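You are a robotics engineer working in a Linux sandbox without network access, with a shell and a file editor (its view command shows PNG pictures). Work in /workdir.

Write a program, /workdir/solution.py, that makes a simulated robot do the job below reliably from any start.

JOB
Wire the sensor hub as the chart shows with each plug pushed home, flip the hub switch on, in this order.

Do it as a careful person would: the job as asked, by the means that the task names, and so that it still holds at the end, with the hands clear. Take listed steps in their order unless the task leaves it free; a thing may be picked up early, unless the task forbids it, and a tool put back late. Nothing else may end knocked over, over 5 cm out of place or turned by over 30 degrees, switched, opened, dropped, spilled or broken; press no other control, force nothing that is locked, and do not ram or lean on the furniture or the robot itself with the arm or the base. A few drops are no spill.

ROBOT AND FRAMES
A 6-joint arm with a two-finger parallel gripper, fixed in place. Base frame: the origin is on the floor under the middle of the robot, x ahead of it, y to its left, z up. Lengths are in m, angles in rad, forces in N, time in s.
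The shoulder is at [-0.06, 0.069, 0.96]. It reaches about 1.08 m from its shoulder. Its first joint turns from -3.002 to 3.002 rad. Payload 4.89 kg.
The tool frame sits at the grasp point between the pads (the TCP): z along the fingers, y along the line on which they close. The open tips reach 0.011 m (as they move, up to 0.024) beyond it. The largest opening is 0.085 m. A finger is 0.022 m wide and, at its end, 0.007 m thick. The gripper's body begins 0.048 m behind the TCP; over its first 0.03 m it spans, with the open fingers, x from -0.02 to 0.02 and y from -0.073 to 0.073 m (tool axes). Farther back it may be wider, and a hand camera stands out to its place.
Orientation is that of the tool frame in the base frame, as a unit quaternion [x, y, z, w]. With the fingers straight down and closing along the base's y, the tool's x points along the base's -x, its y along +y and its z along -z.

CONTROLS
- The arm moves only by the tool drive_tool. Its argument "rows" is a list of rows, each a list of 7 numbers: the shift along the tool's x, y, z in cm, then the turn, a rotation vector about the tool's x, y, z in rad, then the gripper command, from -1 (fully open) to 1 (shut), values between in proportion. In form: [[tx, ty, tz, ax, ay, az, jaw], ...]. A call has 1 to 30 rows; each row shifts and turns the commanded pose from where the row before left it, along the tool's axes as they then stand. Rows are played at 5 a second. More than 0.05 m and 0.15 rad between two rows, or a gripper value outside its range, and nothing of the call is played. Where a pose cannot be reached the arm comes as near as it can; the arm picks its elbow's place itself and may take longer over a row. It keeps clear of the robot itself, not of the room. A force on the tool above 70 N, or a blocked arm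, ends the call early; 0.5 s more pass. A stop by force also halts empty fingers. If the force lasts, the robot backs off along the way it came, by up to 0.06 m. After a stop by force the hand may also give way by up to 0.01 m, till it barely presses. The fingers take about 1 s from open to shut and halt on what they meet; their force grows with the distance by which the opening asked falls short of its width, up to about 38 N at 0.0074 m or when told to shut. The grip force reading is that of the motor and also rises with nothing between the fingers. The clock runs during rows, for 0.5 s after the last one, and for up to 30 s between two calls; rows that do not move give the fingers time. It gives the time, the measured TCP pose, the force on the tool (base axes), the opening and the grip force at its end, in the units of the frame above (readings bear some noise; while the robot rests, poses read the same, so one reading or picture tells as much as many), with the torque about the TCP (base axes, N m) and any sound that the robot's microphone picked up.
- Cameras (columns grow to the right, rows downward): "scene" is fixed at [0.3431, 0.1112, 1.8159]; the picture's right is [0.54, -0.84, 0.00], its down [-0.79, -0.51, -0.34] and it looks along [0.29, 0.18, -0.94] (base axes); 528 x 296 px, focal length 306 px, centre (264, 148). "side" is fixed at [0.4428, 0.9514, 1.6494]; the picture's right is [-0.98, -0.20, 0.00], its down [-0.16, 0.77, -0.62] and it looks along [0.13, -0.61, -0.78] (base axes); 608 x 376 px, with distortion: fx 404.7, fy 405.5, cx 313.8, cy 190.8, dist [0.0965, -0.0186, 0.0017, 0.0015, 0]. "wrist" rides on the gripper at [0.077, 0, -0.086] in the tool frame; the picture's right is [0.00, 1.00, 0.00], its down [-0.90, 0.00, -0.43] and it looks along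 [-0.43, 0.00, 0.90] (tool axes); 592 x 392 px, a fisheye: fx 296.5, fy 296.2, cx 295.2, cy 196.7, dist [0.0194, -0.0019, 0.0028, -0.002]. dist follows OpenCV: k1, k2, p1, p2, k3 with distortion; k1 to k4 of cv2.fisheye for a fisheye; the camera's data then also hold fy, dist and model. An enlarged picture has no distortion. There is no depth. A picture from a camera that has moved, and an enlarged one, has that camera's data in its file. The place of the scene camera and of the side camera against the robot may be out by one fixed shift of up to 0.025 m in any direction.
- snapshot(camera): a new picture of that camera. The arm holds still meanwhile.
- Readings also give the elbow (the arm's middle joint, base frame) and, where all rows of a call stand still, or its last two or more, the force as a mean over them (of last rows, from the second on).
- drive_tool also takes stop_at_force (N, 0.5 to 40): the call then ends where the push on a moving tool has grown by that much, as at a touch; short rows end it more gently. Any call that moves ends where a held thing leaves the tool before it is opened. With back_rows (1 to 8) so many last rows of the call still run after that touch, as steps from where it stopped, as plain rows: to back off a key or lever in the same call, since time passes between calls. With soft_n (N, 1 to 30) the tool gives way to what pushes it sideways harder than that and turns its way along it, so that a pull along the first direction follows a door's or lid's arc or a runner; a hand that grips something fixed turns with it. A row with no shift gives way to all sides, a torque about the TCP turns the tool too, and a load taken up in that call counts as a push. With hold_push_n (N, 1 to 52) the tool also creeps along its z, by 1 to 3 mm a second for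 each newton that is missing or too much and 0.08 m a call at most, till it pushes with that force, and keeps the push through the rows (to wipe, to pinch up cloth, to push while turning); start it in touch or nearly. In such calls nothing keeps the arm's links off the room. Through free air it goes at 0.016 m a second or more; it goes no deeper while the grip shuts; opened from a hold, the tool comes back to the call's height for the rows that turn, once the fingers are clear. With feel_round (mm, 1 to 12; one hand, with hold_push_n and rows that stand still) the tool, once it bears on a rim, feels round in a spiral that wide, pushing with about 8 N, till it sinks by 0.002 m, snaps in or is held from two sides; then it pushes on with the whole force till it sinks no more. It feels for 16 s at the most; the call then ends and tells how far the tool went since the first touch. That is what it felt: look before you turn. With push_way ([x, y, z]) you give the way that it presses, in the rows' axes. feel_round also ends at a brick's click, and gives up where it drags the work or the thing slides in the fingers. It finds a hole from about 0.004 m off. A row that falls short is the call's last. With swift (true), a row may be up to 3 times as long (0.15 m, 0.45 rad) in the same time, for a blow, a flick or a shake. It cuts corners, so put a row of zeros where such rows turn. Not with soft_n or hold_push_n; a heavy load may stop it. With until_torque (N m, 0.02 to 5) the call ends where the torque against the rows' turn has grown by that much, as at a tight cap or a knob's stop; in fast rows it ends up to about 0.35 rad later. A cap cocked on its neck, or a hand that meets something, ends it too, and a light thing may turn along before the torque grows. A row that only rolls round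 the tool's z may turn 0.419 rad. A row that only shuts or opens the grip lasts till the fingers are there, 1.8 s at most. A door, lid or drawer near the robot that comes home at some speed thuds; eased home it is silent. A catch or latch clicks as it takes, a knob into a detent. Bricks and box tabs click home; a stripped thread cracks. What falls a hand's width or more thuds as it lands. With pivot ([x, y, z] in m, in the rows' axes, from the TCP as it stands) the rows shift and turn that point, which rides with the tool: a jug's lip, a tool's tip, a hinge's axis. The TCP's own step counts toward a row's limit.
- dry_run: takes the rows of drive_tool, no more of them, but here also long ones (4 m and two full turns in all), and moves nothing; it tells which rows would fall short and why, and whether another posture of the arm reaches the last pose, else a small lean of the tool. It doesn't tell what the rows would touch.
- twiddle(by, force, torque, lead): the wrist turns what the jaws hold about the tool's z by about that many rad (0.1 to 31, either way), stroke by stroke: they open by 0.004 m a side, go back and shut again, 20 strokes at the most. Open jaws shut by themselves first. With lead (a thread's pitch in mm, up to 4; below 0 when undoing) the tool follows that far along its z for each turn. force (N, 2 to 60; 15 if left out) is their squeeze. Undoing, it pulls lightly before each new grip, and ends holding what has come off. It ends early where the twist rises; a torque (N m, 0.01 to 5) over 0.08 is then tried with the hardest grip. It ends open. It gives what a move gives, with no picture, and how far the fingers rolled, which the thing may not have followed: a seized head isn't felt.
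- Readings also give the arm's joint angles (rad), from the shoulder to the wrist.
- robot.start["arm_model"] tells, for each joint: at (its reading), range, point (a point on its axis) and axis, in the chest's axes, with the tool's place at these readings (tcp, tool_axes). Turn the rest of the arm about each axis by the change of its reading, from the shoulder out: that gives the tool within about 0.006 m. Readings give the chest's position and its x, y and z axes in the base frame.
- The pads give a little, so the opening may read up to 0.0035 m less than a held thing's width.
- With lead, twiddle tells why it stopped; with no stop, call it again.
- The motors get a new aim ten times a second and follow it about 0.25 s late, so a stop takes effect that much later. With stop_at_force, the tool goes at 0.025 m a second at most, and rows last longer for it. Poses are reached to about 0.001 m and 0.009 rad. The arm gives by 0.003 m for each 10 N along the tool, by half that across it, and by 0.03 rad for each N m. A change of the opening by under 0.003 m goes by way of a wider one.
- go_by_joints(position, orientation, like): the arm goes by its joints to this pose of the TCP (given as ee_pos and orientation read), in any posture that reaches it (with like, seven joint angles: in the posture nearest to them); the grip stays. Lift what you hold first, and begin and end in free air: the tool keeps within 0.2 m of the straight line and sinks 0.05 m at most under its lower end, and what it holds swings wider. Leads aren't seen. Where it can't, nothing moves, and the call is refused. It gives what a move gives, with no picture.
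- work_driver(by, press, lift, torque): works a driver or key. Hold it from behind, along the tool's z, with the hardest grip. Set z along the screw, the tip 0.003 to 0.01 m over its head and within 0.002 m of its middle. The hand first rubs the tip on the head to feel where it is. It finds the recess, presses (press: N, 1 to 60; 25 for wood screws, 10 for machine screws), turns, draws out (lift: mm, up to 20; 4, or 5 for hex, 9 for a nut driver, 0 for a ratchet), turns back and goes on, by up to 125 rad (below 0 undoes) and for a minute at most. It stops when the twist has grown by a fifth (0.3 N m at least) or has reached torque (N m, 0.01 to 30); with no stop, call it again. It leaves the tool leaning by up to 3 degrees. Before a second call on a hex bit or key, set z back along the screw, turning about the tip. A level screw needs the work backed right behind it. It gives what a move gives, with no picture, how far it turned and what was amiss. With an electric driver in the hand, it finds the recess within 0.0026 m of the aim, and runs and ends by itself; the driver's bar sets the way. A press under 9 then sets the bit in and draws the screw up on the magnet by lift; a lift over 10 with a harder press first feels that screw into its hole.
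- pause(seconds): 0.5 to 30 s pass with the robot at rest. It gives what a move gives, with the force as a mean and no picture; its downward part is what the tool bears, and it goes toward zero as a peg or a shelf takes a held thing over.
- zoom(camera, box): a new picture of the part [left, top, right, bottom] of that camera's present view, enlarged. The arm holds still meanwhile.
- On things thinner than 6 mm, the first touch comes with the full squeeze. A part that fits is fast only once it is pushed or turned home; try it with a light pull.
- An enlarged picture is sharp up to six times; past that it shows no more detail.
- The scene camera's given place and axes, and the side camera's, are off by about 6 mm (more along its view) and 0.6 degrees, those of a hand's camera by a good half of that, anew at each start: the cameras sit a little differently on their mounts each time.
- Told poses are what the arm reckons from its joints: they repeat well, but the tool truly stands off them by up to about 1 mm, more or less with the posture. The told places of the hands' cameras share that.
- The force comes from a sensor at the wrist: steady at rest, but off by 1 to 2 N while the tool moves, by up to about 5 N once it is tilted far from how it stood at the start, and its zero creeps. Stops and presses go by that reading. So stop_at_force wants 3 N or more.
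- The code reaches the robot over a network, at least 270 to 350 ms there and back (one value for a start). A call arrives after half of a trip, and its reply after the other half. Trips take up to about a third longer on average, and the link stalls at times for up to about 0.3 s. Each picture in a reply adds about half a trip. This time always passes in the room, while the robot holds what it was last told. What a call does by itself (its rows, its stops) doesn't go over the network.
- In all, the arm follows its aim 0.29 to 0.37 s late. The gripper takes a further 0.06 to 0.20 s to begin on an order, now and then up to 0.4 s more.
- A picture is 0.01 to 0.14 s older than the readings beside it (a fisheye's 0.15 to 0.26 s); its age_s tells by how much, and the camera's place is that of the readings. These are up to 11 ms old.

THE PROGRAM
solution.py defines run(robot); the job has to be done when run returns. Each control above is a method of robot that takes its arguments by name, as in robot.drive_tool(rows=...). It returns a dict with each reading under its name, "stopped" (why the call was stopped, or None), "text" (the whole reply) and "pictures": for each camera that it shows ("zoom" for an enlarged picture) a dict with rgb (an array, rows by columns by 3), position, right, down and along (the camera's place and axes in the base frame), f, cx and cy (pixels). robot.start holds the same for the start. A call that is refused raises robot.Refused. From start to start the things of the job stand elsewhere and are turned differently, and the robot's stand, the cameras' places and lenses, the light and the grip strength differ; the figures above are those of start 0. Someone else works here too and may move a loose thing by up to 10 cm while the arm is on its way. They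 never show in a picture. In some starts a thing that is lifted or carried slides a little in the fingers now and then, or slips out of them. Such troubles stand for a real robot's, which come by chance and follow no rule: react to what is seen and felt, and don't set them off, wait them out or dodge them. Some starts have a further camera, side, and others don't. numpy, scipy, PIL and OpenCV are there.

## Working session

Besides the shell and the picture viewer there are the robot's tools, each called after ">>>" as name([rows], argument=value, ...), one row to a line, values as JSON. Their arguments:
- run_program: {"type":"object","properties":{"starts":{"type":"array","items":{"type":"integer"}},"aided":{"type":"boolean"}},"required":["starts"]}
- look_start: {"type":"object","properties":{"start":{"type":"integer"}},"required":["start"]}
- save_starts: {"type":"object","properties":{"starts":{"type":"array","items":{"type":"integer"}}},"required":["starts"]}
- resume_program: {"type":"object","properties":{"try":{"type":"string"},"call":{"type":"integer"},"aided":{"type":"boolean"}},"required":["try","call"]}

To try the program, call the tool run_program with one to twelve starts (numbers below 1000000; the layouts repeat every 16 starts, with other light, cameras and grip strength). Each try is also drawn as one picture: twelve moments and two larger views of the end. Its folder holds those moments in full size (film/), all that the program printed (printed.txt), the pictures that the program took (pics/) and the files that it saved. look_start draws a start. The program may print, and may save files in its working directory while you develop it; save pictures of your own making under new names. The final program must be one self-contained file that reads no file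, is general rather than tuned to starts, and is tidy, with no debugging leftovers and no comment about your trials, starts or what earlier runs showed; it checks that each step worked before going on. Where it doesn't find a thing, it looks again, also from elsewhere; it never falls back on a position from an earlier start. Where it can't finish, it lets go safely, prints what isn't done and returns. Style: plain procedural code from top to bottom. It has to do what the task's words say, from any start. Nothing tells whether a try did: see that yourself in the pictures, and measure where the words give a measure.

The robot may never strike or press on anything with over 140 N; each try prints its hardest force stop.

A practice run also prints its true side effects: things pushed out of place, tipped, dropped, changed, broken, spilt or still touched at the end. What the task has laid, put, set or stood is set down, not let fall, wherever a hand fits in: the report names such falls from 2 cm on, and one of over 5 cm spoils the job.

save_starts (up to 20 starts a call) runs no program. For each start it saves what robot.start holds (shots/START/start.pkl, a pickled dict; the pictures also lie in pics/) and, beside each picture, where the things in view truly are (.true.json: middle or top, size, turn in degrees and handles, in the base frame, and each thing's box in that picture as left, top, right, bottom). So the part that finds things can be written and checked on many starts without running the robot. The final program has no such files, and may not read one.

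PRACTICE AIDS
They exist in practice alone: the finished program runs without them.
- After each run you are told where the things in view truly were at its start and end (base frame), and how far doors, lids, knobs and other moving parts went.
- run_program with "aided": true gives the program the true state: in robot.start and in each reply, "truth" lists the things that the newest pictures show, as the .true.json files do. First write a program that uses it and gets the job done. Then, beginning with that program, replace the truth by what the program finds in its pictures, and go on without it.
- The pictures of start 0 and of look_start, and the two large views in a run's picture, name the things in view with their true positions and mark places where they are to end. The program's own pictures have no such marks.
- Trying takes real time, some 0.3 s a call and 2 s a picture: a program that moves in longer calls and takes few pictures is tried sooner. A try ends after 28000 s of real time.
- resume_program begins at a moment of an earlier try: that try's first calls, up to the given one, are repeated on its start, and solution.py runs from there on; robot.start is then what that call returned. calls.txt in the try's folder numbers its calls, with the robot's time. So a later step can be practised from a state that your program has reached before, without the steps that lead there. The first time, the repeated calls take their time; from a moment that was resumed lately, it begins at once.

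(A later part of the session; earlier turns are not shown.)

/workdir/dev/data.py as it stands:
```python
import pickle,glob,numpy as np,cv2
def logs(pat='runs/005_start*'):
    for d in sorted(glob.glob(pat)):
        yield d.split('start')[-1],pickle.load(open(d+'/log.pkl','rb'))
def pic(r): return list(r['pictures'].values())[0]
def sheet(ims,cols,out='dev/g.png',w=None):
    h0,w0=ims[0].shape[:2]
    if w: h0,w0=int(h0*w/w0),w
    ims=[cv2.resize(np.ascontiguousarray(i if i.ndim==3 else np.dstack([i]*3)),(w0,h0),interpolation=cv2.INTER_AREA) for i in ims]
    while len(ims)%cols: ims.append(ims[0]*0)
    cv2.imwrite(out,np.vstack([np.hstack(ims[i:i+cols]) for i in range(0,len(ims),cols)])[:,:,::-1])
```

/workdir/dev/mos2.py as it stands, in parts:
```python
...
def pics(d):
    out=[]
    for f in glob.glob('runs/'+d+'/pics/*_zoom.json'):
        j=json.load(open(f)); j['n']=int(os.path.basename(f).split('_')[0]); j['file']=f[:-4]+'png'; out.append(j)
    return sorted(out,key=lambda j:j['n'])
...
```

>>> run_program(starts=[167,168,169,170,171,172,173,174,175,176,177,181])

```text
start 167: the program ran to its end; ended at 975 s after 366 calls; force stops 0; side effects: none; picture: runs/031_start167/film.png
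truly, at the start (base frame, m): green lead middle [0.718, 0.003, 0.743]; green plug middle [0.675, 0.134, 0.747], turned 99.0 degrees; green plug middle [0.715, 0.141, 0.747], turned 101.0 degrees; yellow lead middle [0.657, -0.211, 0.743]; yellow plug middle [0.605, -0.083, 0.747], turned 96.0 degrees; yellow plug middle [0.644, -0.074, 0.747], turned 105.0 degrees; blue lead middle [0.677, 0.552, 0.743]; blue plug middle [0.602, 0.436, 0.747], turned 66.0 degrees; blue plug middle [0.639, 0.419, 0.747], turned 78.0 degrees; red lead middle [0.691, 0.375, 0.743]; red plug middle [0.7, 0.235, 0.747], turned 114.0 degrees; red plug middle [0.737, 0.251, 0.747], turned 118.0 degrees; white lead middle [0.565, 0.139, 0.743]; white plug middle [0.607, 0.27, 0.747], turned 44.0 degrees; white plug middle [0.643, 0.252, 0.747], turned 52.0 degrees; hub switch middle [0.84, 0.135, 0.823], turned to 0.0 degrees (shut 0.0, open 90.0)
truly, at the end (base frame, m): green lead middle [0.664, 0.305, 0.759]; green plug middle [0.775, 0.45, 0.78], turned 180.0 degrees; green plug middle [0.775, 0.16, 0.78], turned 120.0 degrees; yellow lead middle [0.642, 0.316, 0.76]; yellow plug middle [0.775, 0.37, 0.78], turned -7.0 degrees; yellow plug middle [0.775, 0.28, 0.78], turned 151.0 degrees; blue lead middle [0.65, 0.14, 0.76]; blue plug middle [0.775, 0.03, 0.781], turned -31.0 degrees; blue plug middle [0.775, 0.24, 0.781], turned -27.0 degrees; red lead middle [0.647, 0.047, 0.759]; red plug middle [0.775, -0.05, 0.78], turned 167.0 degrees; red plug middle [0.775, 0.12, 0.78], turned -103.0 degrees; white lead middle [0.674, 0.036, 0.761]; white plug middle [0.775, 0.2, 0.78], turned 105.0 degrees; white plug middle [0.775, -0.13, 0.78], turned 21.0 degrees; hub switch middle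 [0.84, 0.135, 0.823], turned to 90.0 degrees (shut 0.0, open 90.0)
truly, parts that move: hub switch turns from 0 (shut) to 90 (open) degrees: 0 at the start, 0 to 90 on the way, 90 at the end
The hub is wired as the chart shows and switched on.

start 168: the program ran to its end; ended at 923 s after 370 calls; force stops 0; side effects: none; picture: runs/031_start168/film.png
truly, at the start (base frame, m): green lead middle [0.745, -0.031, 0.743]; green plug middle [0.742, 0.109, 0.747], turned 78.0 degrees; green plug middle [0.781, 0.099, 0.747], turned 74.0 degrees; yellow lead middle [0.695, -0.147, 0.743]; yellow plug middle [0.666, -0.012, 0.747], turned 87.0 degrees; yellow plug middle [0.706, -0.009, 0.747], turned 95.0 degrees; blue lead middle [0.692, 0.646, 0.743]; blue plug middle [0.646, 0.516, 0.747], turned 79.0 degrees; blue plug middle [0.685, 0.508, 0.747], turned 86.0 degrees; red lead middle [0.738, 0.501, 0.743]; red plug middle [0.737, 0.363, 0.747], turned 105.0 degrees; red plug middle [0.776, 0.369, 0.747], turned 96.0 degrees; white lead middle [0.627, 0.171, 0.743]; white plug middle [0.685, 0.296, 0.747], turned 51.0 degrees; white plug middle [0.718, 0.274, 0.747], turned 53.0 degrees; hub switch middle [0.89, 0.185, 0.823], turned to 0.0 degrees (shut 0.0, open 90.0)
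truly, at the end (base frame, m): green lead middle [0.715, 0.352, 0.757]; green plug middle [0.825, 0.5, 0.78], turned 91.0 degrees; green plug middle [0.825, 0.21, 0.78], turned -81.0 degrees; yellow lead middle [0.691, 0.369, 0.759]; yellow plug middle [0.825, 0.42, 0.78], turned 108.0 degrees; yellow plug middle [0.825, 0.33, 0.78], turned 43.0 degrees; blue lead middle [0.716, 0.179, 0.777]; blue plug middle [0.825, 0.08, 0.78], turned 94.0 degrees; blue plug middle [0.825, 0.29, 0.78], turned 90.0 degrees; red lead middle [0.696, 0.087, 0.759]; red plug middle [0.825, 0.0, 0.78], turned 171.0 degrees; red plug middle [0.825, 0.17, 0.78], turned 126.0 degrees; white lead middle [0.724, 0.087, 0.761]; white plug middle [0.825, 0.25, 0.78], turned 68.0 degrees; white plug middle [0.825, -0.079, 0.78], turned -8.0 degrees; hub switch middle [0.89, 0.185, 0.823], turned to 90.0 degrees (shut 0.0, open 90.0)
truly, parts that move: hub switch turns from 0 (shut) to 90 (open) degrees: 0 at the start, 0 to 90 on the way, 90 at the end
The hub is wired as the chart shows and switched on.

start 169: the program ran to its end; ended at 1356 s after 532 calls; force stops 0; side effects: none; picture: runs/031_start169/film.png
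truly, at the start (base frame, m): green lead middle [0.676, 0.112, 0.744]; green plug middle [0.676, 0.25, 0.748], turned -94.0 degrees; green plug middle [0.711, 0.245, 0.747], turned 46.0 degrees; yellow lead middle [0.563, -0.076, 0.743]; yellow plug middle [0.588, 0.06, 0.747], turned 60.0 degrees; yellow plug middle [0.626, 0.047, 0.747], turned 62.0 degrees; blue lead middle [0.68, 0.639, 0.743]; blue plug middle [0.667, 0.502, 0.747], turned 93.0 degrees; blue plug middle [0.706, 0.504, 0.747], turned 102.0 degrees; red lead middle [0.688, 0.505, 0.744]; red plug middle [0.683, 0.369, 0.747], turned 100.0 degrees; red plug middle [0.723, 0.372, 0.747], turned 94.0 degrees; white lead middle [0.642, 0.204, 0.743]; white plug middle [0.579, 0.323, 0.747], turned 41.0 degrees; white plug middle [0.615, 0.341, 0.747], turned 120.0 degrees; hub switch middle [0.84, 0.235, 0.823], turned to 0.0 degrees (shut 0.0, open 90.0)
truly, at the end (base frame, m): green lead middle [0.666, 0.399, 0.759]; green plug middle [0.775, 0.55, 0.779], turned -32.0 degrees; green plug middle [0.775, 0.26, 0.78], turned -95.0 degrees; yellow lead middle [0.641, 0.429, 0.76]; yellow plug middle [0.775, 0.47, 0.78], turned 159.0 degrees; yellow plug middle [0.775, 0.38, 0.78], turned -109.0 degrees; blue lead middle [0.65, 0.24, 0.76]; blue plug middle [0.775, 0.13, 0.78], turned 107.0 degrees; blue plug middle [0.775, 0.34, 0.781], turned -3.0 degrees; red lead middle [0.646, 0.149, 0.761]; red plug middle [0.775, 0.05, 0.78], turned -46.0 degrees; red plug middle [0.775, 0.22, 0.78], turned -3.0 degrees; white lead middle [0.674, 0.132, 0.765]; white plug middle [0.775, 0.3, 0.78], turned -90.0 degrees; white plug middle [0.775, -0.03, 0.78], turned -167.0 degrees; hub switch middle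 [0.84, 0.235, 0.823], turned to 90.0 degrees (shut 0.0, open 90.0)
truly, parts that move: hub switch turns from 0 (shut) to 90 (open) degrees: 0 at the start, 0 to 90 on the way, 90 at the end
The hub is wired as the chart shows and switched on.

start 170: the program ran to its end; ended at 2549 s after 1105 calls; force stops 0; side effects: none; picture: runs/031_start170/film.png
truly, at the start (base frame, m): green lead middle [0.705, 0.018, 0.743]; green plug middle [0.648, 0.133, 0.747], turned 136.0 degrees; green plug middle [0.681, 0.156, 0.747], turned 117.0 degrees; yellow lead middle [0.568, -0.184, 0.743]; yellow plug middle [0.536, -0.05, 0.747], turned 88.0 degrees; yellow plug middle [0.576, -0.046, 0.747], turned 97.0 degrees; blue lead middle [0.562, 0.552, 0.743]; blue plug middle [0.554, 0.414, 0.747], turned -37.0 degrees; blue plug middle [0.594, 0.418, 0.748], turned -85.0 degrees; red lead middle [0.618, 0.373, 0.743]; red plug middle [0.659, 0.241, 0.747], turned 131.0 degrees; red plug middle [0.695, 0.258, 0.747], turned 115.0 degrees; white lead middle [0.542, 0.091, 0.743]; white plug middle [0.55, 0.229, 0.747], turned 77.0 degrees; white plug middle [0.589, 0.221, 0.747], turned 80.0 degrees; hub switch middle [0.79, 0.135, 0.823], turned to 0.0 degrees (shut 0.0, open 90.0)
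truly, at the end (base frame, m): green lead middle [0.641, 0.271, 0.771]; green plug middle [0.725, 0.449, 0.78], turned 9.0 degrees; green plug middle [0.725, 0.161, 0.78], turned -35.0 degrees; yellow lead middle [0.594, 0.309, 0.781]; yellow plug middle [0.725, 0.37, 0.78], turned 51.0 degrees; yellow plug middle [0.725, 0.28, 0.78], turned -20.0 degrees; blue lead middle [0.639, 0.165, 0.777]; blue plug middle [0.725, 0.24, 0.78], turned 90.0 degrees; blue plug middle [0.725, 0.031, 0.78], turned -92.0 degrees; red lead middle [0.643, 0.078, 0.774]; red plug middle [0.725, -0.05, 0.78], turned 15.0 degrees; red plug middle [0.724, 0.119, 0.779], turned -122.0 degrees; white lead middle [0.679, 0.054, 0.778]; white plug middle [0.724, 0.199, 0.78], turned -88.0 degrees; white plug middle [0.725, -0.129, 0.78], turned 16.0 degrees; hub switch middle [0.79, 0.135, 0.823], turned to 90.0 degrees (shut 0.0, open 90.0)
truly, parts that move: hub switch turns from 0 (shut) to 90 (open) degrees: 0 at the start, 0 to 90 on the way, 90 at the end
The hub is wired as the chart shows and switched on.

start 171: the program ran to its end; ended at 1300 s after 515 calls; force stops 0; side effects: none; picture: runs/031_start171/film.png
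truly, at the start (base frame, m): green lead middle [0.754, 0.114, 0.743]; green plug middle [0.719, 0.244, 0.747], turned 105.0 degrees; green plug middle [0.757, 0.254, 0.747], turned 101.0 degrees; yellow lead middle [0.589, -0.068, 0.743]; yellow plug middle [0.61, 0.069, 0.748], turned 75.0 degrees; yellow plug middle [0.648, 0.057, 0.747], turned 75.0 degrees; blue lead middle [0.612, 0.583, 0.743]; blue plug middle [0.612, 0.446, 0.747], turned 99.0 degrees; blue plug middle [0.651, 0.452, 0.747], turned 106.0 degrees; red lead middle [0.722, 0.474, 0.743]; red plug middle [0.702, 0.337, 0.747], turned 97.0 degrees; red plug middle [0.742, 0.337, 0.747], turned 88.0 degrees; white lead middle [0.608, 0.164, 0.743]; white plug middle [0.572, 0.283, 0.747], turned 119.0 degrees; white plug middle [0.612, 0.282, 0.747], turned 44.0 degrees; hub switch middle [0.84, 0.185, 0.823], turned to 0.0 degrees (shut 0.0, open 90.0)
truly, at the end (base frame, m): green lead middle [0.664, 0.355, 0.758]; green plug middle [0.775, 0.499, 0.78], turned 29.0 degrees; green plug middle [0.775, 0.21, 0.78], turned -3.0 degrees; yellow lead middle [0.645, 0.388, 0.759]; yellow plug middle [0.775, 0.42, 0.78], turned 154.0 degrees; yellow plug middle [0.775, 0.33, 0.78], turned -176.0 degrees; blue lead middle [0.65, 0.187, 0.761]; blue plug middle [0.775, 0.08, 0.78], turned -11.0 degrees; blue plug middle [0.775, 0.29, 0.78], turned -42.0 degrees; red lead middle [0.645, 0.087, 0.759]; red plug middle [0.775, 0.0, 0.78], turned -91.0 degrees; red plug middle [0.775, 0.17, 0.78], turned 96.0 degrees; white lead middle [0.676, 0.085, 0.757]; white plug middle [0.775, 0.25, 0.78], turned -50.0 degrees; white plug middle [0.775, -0.08, 0.78], turned 82.0 degrees; hub switch middle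 [0.84, 0.185, 0.823], turned to 90.0 degrees (shut 0.0, open 90.0)
truly, parts that move: hub switch turns from 0 (shut) to 90 (open) degrees: 0 at the start, 0 to 90 on the way, 90 at the end
The hub is wired as the chart shows and switched on.

start 172: the program ran to its end; ended at 1095 s after 424 calls; force stops 0; side effects: none; picture: runs/031_start172/film.png
truly, at the start (base frame, m): green lead middle [0.779, 0.064, 0.743]; green plug middle [0.773, 0.201, 0.747], turned 83.0 degrees; green plug middle [0.813, 0.197, 0.747], turned 86.0 degrees; yellow lead middle [0.699, -0.04, 0.743]; yellow plug middle [0.67, 0.095, 0.747], turned 87.0 degrees; yellow plug middle [0.71, 0.098, 0.747], turned 95.0 degrees; blue lead middle [0.681, 0.666, 0.743]; blue plug middle [0.636, 0.536, 0.747], turned 80.0 degrees; blue plug middle [0.675, 0.529, 0.747], turned 87.0 degrees; red lead middle [0.767, 0.432, 0.743]; red plug middle [0.741, 0.297, 0.747], turned 94.0 degrees; red plug middle [0.781, 0.295, 0.747], turned 86.0 degrees; white lead middle [0.683, 0.298, 0.743]; white plug middle [0.619, 0.42, 0.747], turned 108.0 degrees; white plug middle [0.657, 0.433, 0.747], turned 111.0 degrees; hub switch middle [0.89, 0.235, 0.823], turned to 0.0 degrees (shut 0.0, open 90.0)
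truly, at the end (base frame, m): green lead middle [0.714, 0.404, 0.759]; green plug middle [0.825, 0.549, 0.78], turned -103.0 degrees; green plug middle [0.825, 0.26, 0.78], turned 21.0 degrees; yellow lead middle [0.691, 0.417, 0.759]; yellow plug middle [0.825, 0.47, 0.78], turned 164.0 degrees; yellow plug middle [0.825, 0.38, 0.78], turned -78.0 degrees; blue lead middle [0.699, 0.242, 0.761]; blue plug middle [0.825, 0.13, 0.78], turned -14.0 degrees; blue plug middle [0.825, 0.34, 0.78], turned -27.0 degrees; red lead middle [0.696, 0.137, 0.759]; red plug middle [0.825, 0.05, 0.78], turned 56.0 degrees; red plug middle [0.825, 0.22, 0.78], turned 95.0 degrees; white lead middle [0.725, 0.136, 0.761]; white plug middle [0.825, 0.3, 0.78], turned 168.0 degrees; white plug middle [0.825, -0.03, 0.78], turned 132.0 degrees; hub switch middle [0.89, 0.234, 0.823], turned to 90.0 degrees (shut 0.0, open 90.0)
truly, parts that move: hub switch turns from 0 (shut) to 90 (open) degrees: 0 at the start, 0 to 90 on the way, 90 at the end
The hub is wired as the chart shows and switched on.

start 173: the program ran to its end; ended at 1225 s after 483 calls; force stops 0; side effects: none; picture: runs/031_start173/film.png
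truly, at the start (base frame, m): green lead middle [0.644, 0.076, 0.743]; green plug middle [0.661, 0.213, 0.747], turned 73.0 degrees; green plug middle [0.7, 0.202, 0.747], turned 71.0 degrees; yellow lead middle [0.627, -0.117, 0.743]; yellow plug middle [0.552, -0.001, 0.747], turned 107.0 degrees; yellow plug middle [0.586, 0.015, 0.747], turned 120.0 degrees; blue lead middle [0.612, 0.581, 0.743]; blue plug middle [0.577, 0.448, 0.747], turned 84.0 degrees; blue plug middle [0.617, 0.444, 0.747], turned 91.0 degrees; red lead middle [0.686, 0.435, 0.743]; red plug middle [0.65, 0.302, 0.747], turned 90.0 degrees; red plug middle [0.69, 0.297, 0.747], turned 82.0 degrees; white lead middle [0.5, 0.253, 0.742]; white plug middle [0.556, 0.379, 0.747], turned -10.0 degrees; white plug middle [0.59, 0.357, 0.747], turned 1.0 degrees; hub switch middle [0.79, 0.185, 0.823], turned to 0.0 degrees (shut 0.0, open 90.0)
truly, at the end (base frame, m): green lead middle [0.613, 0.353, 0.758]; green plug middle [0.725, 0.499, 0.78], turned -17.0 degrees; green plug middle [0.725, 0.21, 0.78], turned 74.0 degrees; yellow lead middle [0.592, 0.364, 0.759]; yellow plug middle [0.725, 0.42, 0.78], turned -7.0 degrees; yellow plug middle [0.725, 0.33, 0.78], turned -50.0 degrees; blue lead middle [0.6, 0.185, 0.76]; blue plug middle [0.725, 0.08, 0.78], turned 96.0 degrees; blue plug middle [0.725, 0.29, 0.78], turned 110.0 degrees; red lead middle [0.601, 0.111, 0.761]; red plug middle [0.725, 0.0, 0.78], turned 99.0 degrees; red plug middle [0.725, 0.17, 0.78], turned -38.0 degrees; white lead middle [0.625, 0.085, 0.761]; white plug middle [0.725, 0.25, 0.78], turned -83.0 degrees; white plug middle [0.725, -0.08, 0.78], turned -5.0 degrees; hub switch middle [0.79, 0.185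, 0.823], turned to 90.0 degrees (shut 0.0, open 90.0)
truly, parts that move: hub switch turns from 0 (shut) to 90 (open) degrees: 0 at the start, 0 to 90 on the way, 90 at the end
The hub is wired as the chart shows and switched on.

start 174: the program ran to its end; ended at 1030 s after 408 calls; force stops 0; side effects: none; picture: runs/031_start174/film.png
truly, at the start (base frame, m): green lead middle [0.641, 0.005, 0.743]; green plug middle [0.618, 0.141, 0.747], turned 91.0 degrees; green plug middle [0.658, 0.142, 0.747], turned 93.0 degrees; yellow lead middle [0.443, -0.155, 0.742]; yellow plug middle [0.489, -0.025, 0.747], turned -30.0 degrees; yellow plug middle [0.524, -0.043, 0.747], turned -3.0 degrees; blue lead middle [0.449, 0.563, 0.743]; blue plug middle [0.492, 0.432, 0.747], turned -176.0 degrees; blue plug middle [0.528, 0.45, 0.747], turned 167.0 degrees; red lead middle [0.66, 0.424, 0.743]; red plug middle [0.612, 0.299, 0.747], turned 73.0 degrees; red plug middle [0.649, 0.285, 0.747], turned 69.0 degrees; white lead middle [0.494, 0.171, 0.743]; white plug middle [0.479, 0.307, 0.747], turned 87.0 degrees; white plug middle [0.519, 0.306, 0.747], turned 90.0 degrees; hub switch middle [0.74, 0.135, 0.823], turned to 0.0 degrees (shut 0.0, open 90.0)
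truly, at the end (base frame, m): green lead middle [0.564, 0.305, 0.758]; green plug middle [0.675, 0.45, 0.78], turned -4.0 degrees; green plug middle [0.675, 0.16, 0.78], turned -70.0 degrees; yellow lead middle [0.541, 0.319, 0.76]; yellow plug middle [0.675, 0.37, 0.78], turned 154.0 degrees; yellow plug middle [0.675, 0.28, 0.78], turned 154.0 degrees; blue lead middle [0.55, 0.134, 0.761]; blue plug middle [0.675, 0.03, 0.78], turned 100.0 degrees; blue plug middle [0.675, 0.24, 0.781], turned -14.0 degrees; red lead middle [0.546, 0.03, 0.758]; red plug middle [0.675, -0.05, 0.78], turned 99.0 degrees; red plug middle [0.675, 0.12, 0.78], turned -108.0 degrees; white lead middle [0.575, 0.036, 0.761]; white plug middle [0.675, 0.2, 0.78], turned 63.0 degrees; white plug middle [0.675, -0.13, 0.78], turned 16.0 degrees; hub switch middle [0.74, 0.135, 0.823], turned to 90.0 degrees (shut 0.0, open 90.0)
truly, parts that move: hub switch turns from 0 (shut) to 90 (open) degrees: 0 at the start, 0 to 90 on the way, 90 at the end
The hub is wired as the chart shows and switched on.

start 175: the program ran to its end; ended at 1199 s after 474 calls; force stops 0; side effects: none; picture: runs/031_start175/film.png
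truly, at the start (base frame, m): green lead middle [0.742, 0.013, 0.743]; green plug middle [0.752, 0.152, 0.747], turned 66.0 degrees; green plug middle [0.785, 0.13, 0.747], turned 41.0 degrees; yellow lead middle [0.699, -0.082, 0.743]; yellow plug middle [0.635, 0.04, 0.747], turned 102.0 degrees; yellow plug middle [0.672, 0.053, 0.747], turned 111.0 degrees; blue lead middle [0.652, 0.57, 0.743]; blue plug middle [0.671, 0.434, 0.747], turned 107.0 degrees; blue plug middle [0.709, 0.445, 0.747], turned 114.0 degrees; red lead middle [0.741, 0.481, 0.743]; red plug middle [0.73, 0.341, 0.747], turned 101.0 degrees; red plug middle [0.769, 0.351, 0.747], turned 105.0 degrees; white lead middle [0.686, 0.185, 0.743]; white plug middle [0.647, 0.317, 0.747], turned 97.0 degrees; white plug middle [0.687, 0.323, 0.747], turned 100.0 degrees; hub switch middle [0.89, 0.185, 0.823], turned to 0.0 degrees (shut 0.0, open 90.0)
truly, at the end (base frame, m): green lead middle [0.731, 0.325, 0.758]; green plug middle [0.825, 0.5, 0.78], turned 48.0 degrees; green plug middle [0.825, 0.21, 0.78], turned -90.0 degrees; yellow lead middle [0.691, 0.378, 0.759]; yellow plug middle [0.825, 0.42, 0.78], turned -140.0 degrees; yellow plug middle [0.825, 0.33, 0.78], turned 115.0 degrees; blue lead middle [0.704, 0.18, 0.758]; blue plug middle [0.825, 0.08, 0.78], turned -173.0 degrees; blue plug middle [0.825, 0.29, 0.78], turned -114.0 degrees; red lead middle [0.731, 0.139, 0.758]; red plug middle [0.824, 0.001, 0.78], turned 99.0 degrees; red plug middle [0.825, 0.17, 0.78], turned -115.0 degrees; white lead middle [0.763, 0.085, 0.773]; white plug middle [0.825, 0.25, 0.78], turned 90.0 degrees; white plug middle [0.825, -0.08, 0.78], turned -5.0 degrees; hub switch middle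 [0.89, 0.185, 0.823], turned to 90.0 degrees (shut 0.0, open 90.0)
truly, parts that move: hub switch turns from 0 (shut) to 90 (open) degrees: 0 at the start, 0 to 90 on the way, 90 at the end
The hub is wired as the chart shows and switched on.

start 176: the program ran to its end; ended at 1199 s after 457 calls; force stops 0; side effects: none; picture: runs/031_start176/film.png
truly, at the start (base frame, m): green lead middle [0.673, 0.043, 0.743]; green plug middle [0.712, 0.175, 0.747], turned 64.0 degrees; green plug middle [0.748, 0.159, 0.747], turned 67.0 degrees; yellow lead middle [0.568, 0.032, 0.743]; yellow plug middle [0.582, 0.17, 0.747], turned 68.0 degrees; yellow plug middle [0.62, 0.16, 0.747], turned 77.0 degrees; blue lead middle [0.686, 0.695, 0.743]; blue plug middle [0.614, 0.578, 0.747], turned 67.0 degrees; blue plug middle [0.651, 0.562, 0.747], turned 74.0 degrees; red lead middle [0.736, 0.61, 0.743]; red plug middle [0.707, 0.475, 0.747], turned 93.0 degrees; red plug middle [0.747, 0.472, 0.747], turned 85.0 degrees; white lead middle [0.627, 0.32, 0.743]; white plug middle [0.589, 0.452, 0.747], turned 97.0 degrees; white plug middle [0.628, 0.457, 0.747], turned 99.0 degrees; hub switch middle [0.84, 0.285, 0.823], turned to 0.0 degrees (shut 0.0, open 90.0)
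truly, at the end (base frame, m): green lead middle [0.664, 0.452, 0.757]; green plug middle [0.775, 0.599, 0.78], turned -112.0 degrees; green plug middle [0.775, 0.31, 0.78], turned -24.0 degrees; yellow lead middle [0.641, 0.468, 0.759]; yellow plug middle [0.775, 0.52, 0.78], turned -173.0 degrees; yellow plug middle [0.775, 0.43, 0.78], turned 67.0 degrees; blue lead middle [0.651, 0.285, 0.76]; blue plug middle [0.775, 0.18, 0.78], turned 4.0 degrees; blue plug middle [0.775, 0.39, 0.78], turned -100.0 degrees; red lead middle [0.646, 0.187, 0.759]; red plug middle [0.775, 0.1, 0.78], turned -129.0 degrees; red plug middle [0.775, 0.27, 0.78], turned -125.0 degrees; white lead middle [0.676, 0.184, 0.76]; white plug middle [0.775, 0.35, 0.78], turned -131.0 degrees; white plug middle [0.775, 0.02, 0.78], turned 31.0 degrees; hub switch middle [0.84, 0.285, 0.823], turned to 90.0 degrees (shut 0.0, open 90.0)
truly, parts that move: hub switch turns from 0 (shut) to 90 (open) degrees: 0 at the start, 0 to 90 on the way, 90 at the end
The hub is wired as the chart shows and switched on.

start 177: the program ran to its end; ended at 1110 s after 434 calls; force stops 0; side effects: none; picture: runs/031_start177/film.png
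truly, at the start (base frame, m): green lead middle [0.751, -0.009, 0.743]; green plug middle [0.751, 0.129, 0.747], turned 83.0 degrees; green plug middle [0.79, 0.123, 0.747], turned 102.0 degrees; yellow lead middle [0.724, -0.063, 0.745]; yellow plug middle [0.66, 0.061, 0.747], turned 114.0 degrees; yellow plug middle [0.698, 0.071, 0.748], turned -73.0 degrees; blue lead middle [0.622, 0.618, 0.743]; blue plug middle [0.626, 0.481, 0.747], turned 101.0 degrees; blue plug middle [0.666, 0.488, 0.747], turned 108.0 degrees; red lead middle [0.793, 0.471, 0.743]; red plug middle [0.746, 0.341, 0.747], turned 85.0 degrees; red plug middle [0.785, 0.333, 0.747], turned 77.0 degrees; white lead middle [0.72, 0.276, 0.743]; white plug middle [0.627, 0.378, 0.747], turned 123.0 degrees; white plug middle [0.661, 0.4, 0.747], turned 125.0 degrees; hub switch middle [0.89, 0.185, 0.823], turned to 0.0 degrees (shut 0.0, open 90.0)
truly, at the end (base frame, m): green lead middle [0.714, 0.355, 0.758]; green plug middle [0.825, 0.499, 0.78], turned 58.0 degrees; green plug middle [0.825, 0.21, 0.78], turned -87.0 degrees; yellow lead middle [0.691, 0.37, 0.76]; yellow plug middle [0.825, 0.42, 0.78], turned -162.0 degrees; yellow plug middle [0.825, 0.33, 0.78], turned -56.0 degrees; blue lead middle [0.699, 0.191, 0.763]; blue plug middle [0.825, 0.08, 0.78], turned 16.0 degrees; blue plug middle [0.825, 0.29, 0.78], turned -9.0 degrees; red lead middle [0.696, 0.087, 0.759]; red plug middle [0.825, 0.0, 0.78], turned -57.0 degrees; red plug middle [0.825, 0.17, 0.78], turned -165.0 degrees; white lead middle [0.725, 0.086, 0.761]; white plug middle [0.825, 0.25, 0.78], turned -153.0 degrees; white plug middle [0.825, -0.08, 0.78], turned 109.0 degrees; hub switch middle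 [0.89, 0.185, 0.823], turned to 90.0 degrees (shut 0.0, open 90.0)
truly, parts that move: hub switch turns from 0 (shut) to 90 (open) degrees: 0 at the start, 0 to 90 on the way, 90 at the end
The hub is wired as the chart shows and switched on.

start 181: the program ran to its end; ended at 997 s after 381 calls; force stops 0; side effects: none; picture: runs/031_start181/film.png
truly, at the start (base frame, m): green lead middle [0.622, 0.128, 0.743]; green plug middle [0.649, 0.263, 0.747], turned 69.0 degrees; green plug middle [0.687, 0.25, 0.747], turned 73.0 degrees; yellow lead middle [0.484, 0.048, 0.741]; yellow plug middle [0.531, 0.178, 0.747], turned -47.0 degrees; yellow plug middle [0.567, 0.159, 0.748], turned 60.0 degrees; blue lead middle [0.547, 0.694, 0.743]; blue plug middle [0.538, 0.557, 0.747], turned 95.0 degrees; blue plug middle [0.578, 0.56, 0.747], turned 103.0 degrees; red lead middle [0.697, 0.521, 0.743]; red plug middle [0.635, 0.402, 0.747], turned 63.0 degrees; red plug middle [0.67, 0.383, 0.747], turned 62.0 degrees; white lead middle [0.581, 0.274, 0.743]; white plug middle [0.545, 0.407, 0.747], turned 95.0 degrees; white plug middle [0.585, 0.412, 0.747], turned 99.0 degrees; hub switch middle [0.79, 0.285, 0.823], turned to 0.0 degrees (shut 0.0, open 90.0)
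truly, at the end (base frame, m): green lead middle [0.613, 0.453, 0.76]; green plug middle [0.725, 0.599, 0.78], turned -112.0 degrees; green plug middle [0.725, 0.31, 0.78], turned -53.0 degrees; yellow lead middle [0.591, 0.473, 0.761]; yellow plug middle [0.725, 0.52, 0.78], turned 150.0 degrees; yellow plug middle [0.725, 0.43, 0.781], turned -145.0 degrees; blue lead middle [0.605, 0.301, 0.763]; blue plug middle [0.725, 0.181, 0.78], turned -57.0 degrees; blue plug middle [0.725, 0.39, 0.78], turned 11.0 degrees; red lead middle [0.596, 0.192, 0.761]; red plug middle [0.725, 0.1, 0.78], turned 99.0 degrees; red plug middle [0.725, 0.27, 0.781], turned 14.0 degrees; white lead middle [0.623, 0.182, 0.766]; white plug middle [0.725, 0.35, 0.78], turned -90.0 degrees; white plug middle [0.725, 0.021, 0.78], turned 94.0 degrees; hub switch middle [0.79, 0.285, 0.823], turned to 90.0 degrees (shut 0.0, open 90.0)
truly, parts that move: hub switch turns from 0 (shut) to 90 (open) degrees: 0 at the start, 0 to 90 on the way, 90 at the end
The hub is wired as the chart shows and switched on.
```

```bash
cd /workdir && cmp solution.py runs/031_start170/solution.py && echo "solution.py = tested file" && python3 dev/mos2.py 031_start170:0.79,0.135:0:1300:2 && python3 - <<'E'
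import sys,collections; sys.path.insert(0,'dev')
from mos2 import *
for s in (167,168,169,170,171,172,173,174,175,176,177,181):
    P=pics('031_start%d'%s); print(s,'in-hand looks',sum(round(j['f'])==851 for j in P) or collections.Counter(round(j['f']) for j in P).most_common(4))
E
```

```text
solution.py = tested file
031_start170 28 surveys [153, 180, 274, 306, 339, 375, 404, 427, 434, 465, 496, 535, 569, 609, 647, 687, 725, 765, 772, 805, 845, 879, 917, 949, 974, 998, 1021, 1053]
167 in-hand looks 10
168 in-hand looks 10
169 in-hand looks 10
170 in-hand looks 10
171 in-hand looks 10
172 in-hand looks 10
173 in-hand looks 10
174 in-hand looks 10
175 in-hand looks 10
176 in-hand looks 10
177 in-hand looks 10
181 in-hand looks 10
```

View /workdir/dev/g.png

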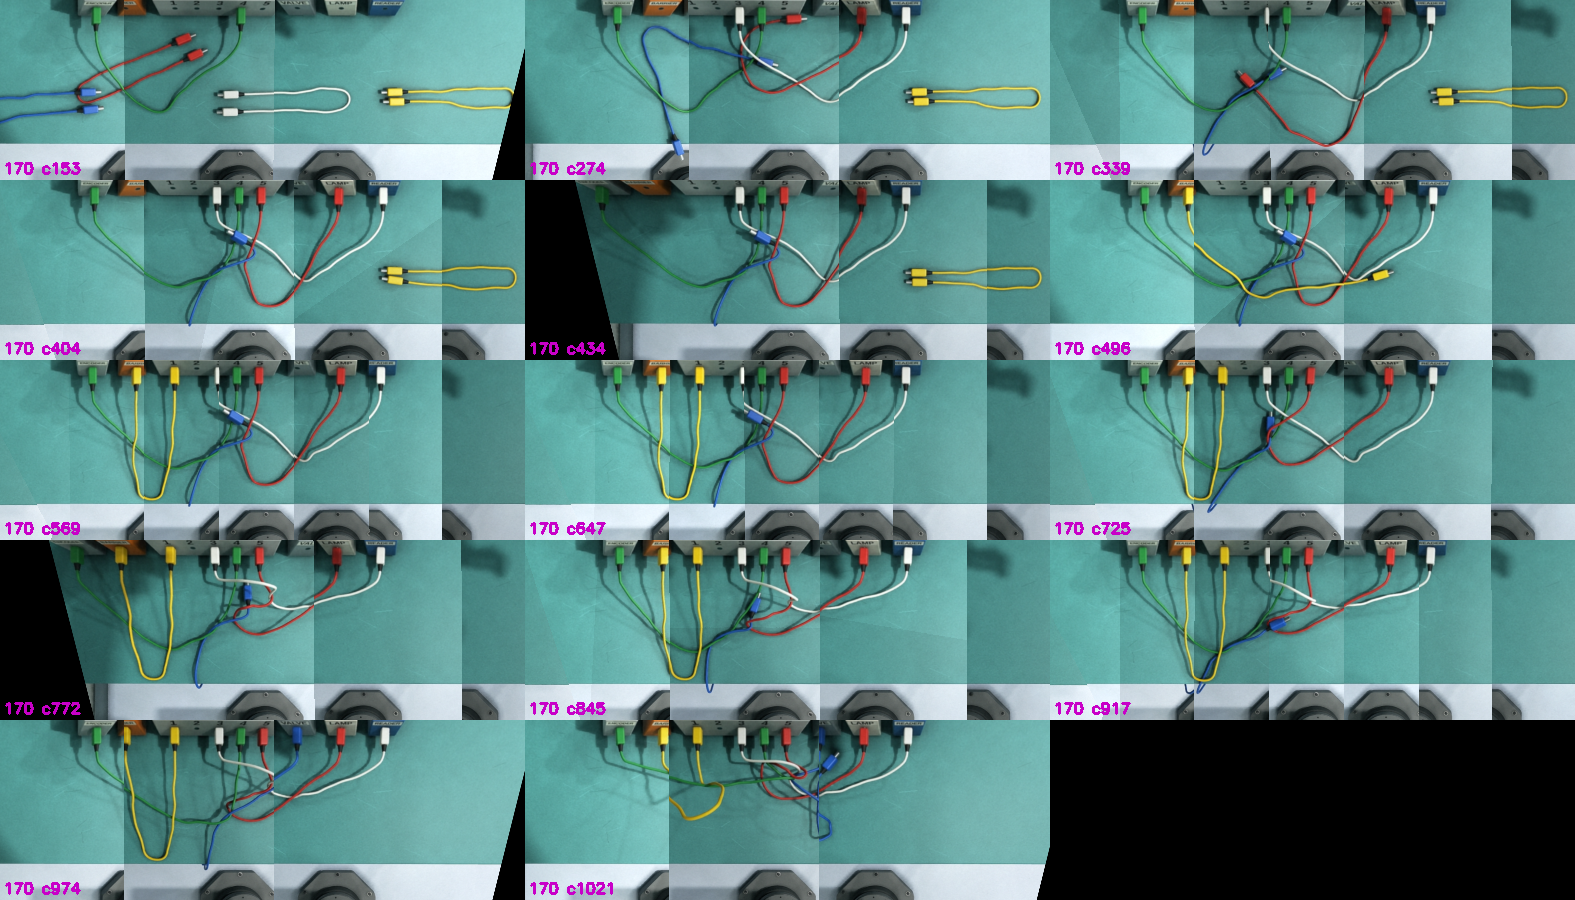

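View /workdir/runs/031_start170/film.png

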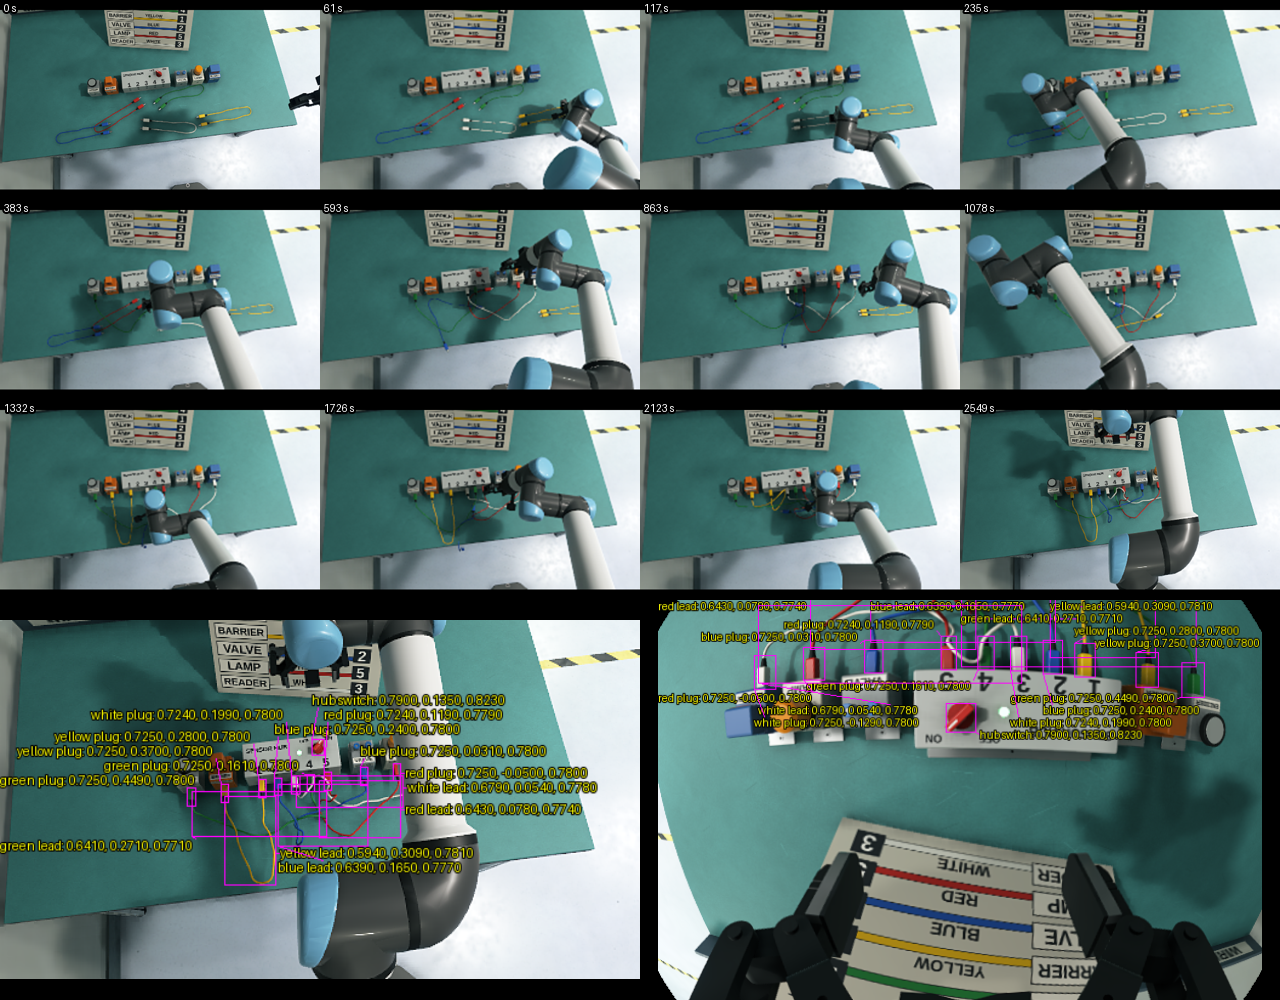

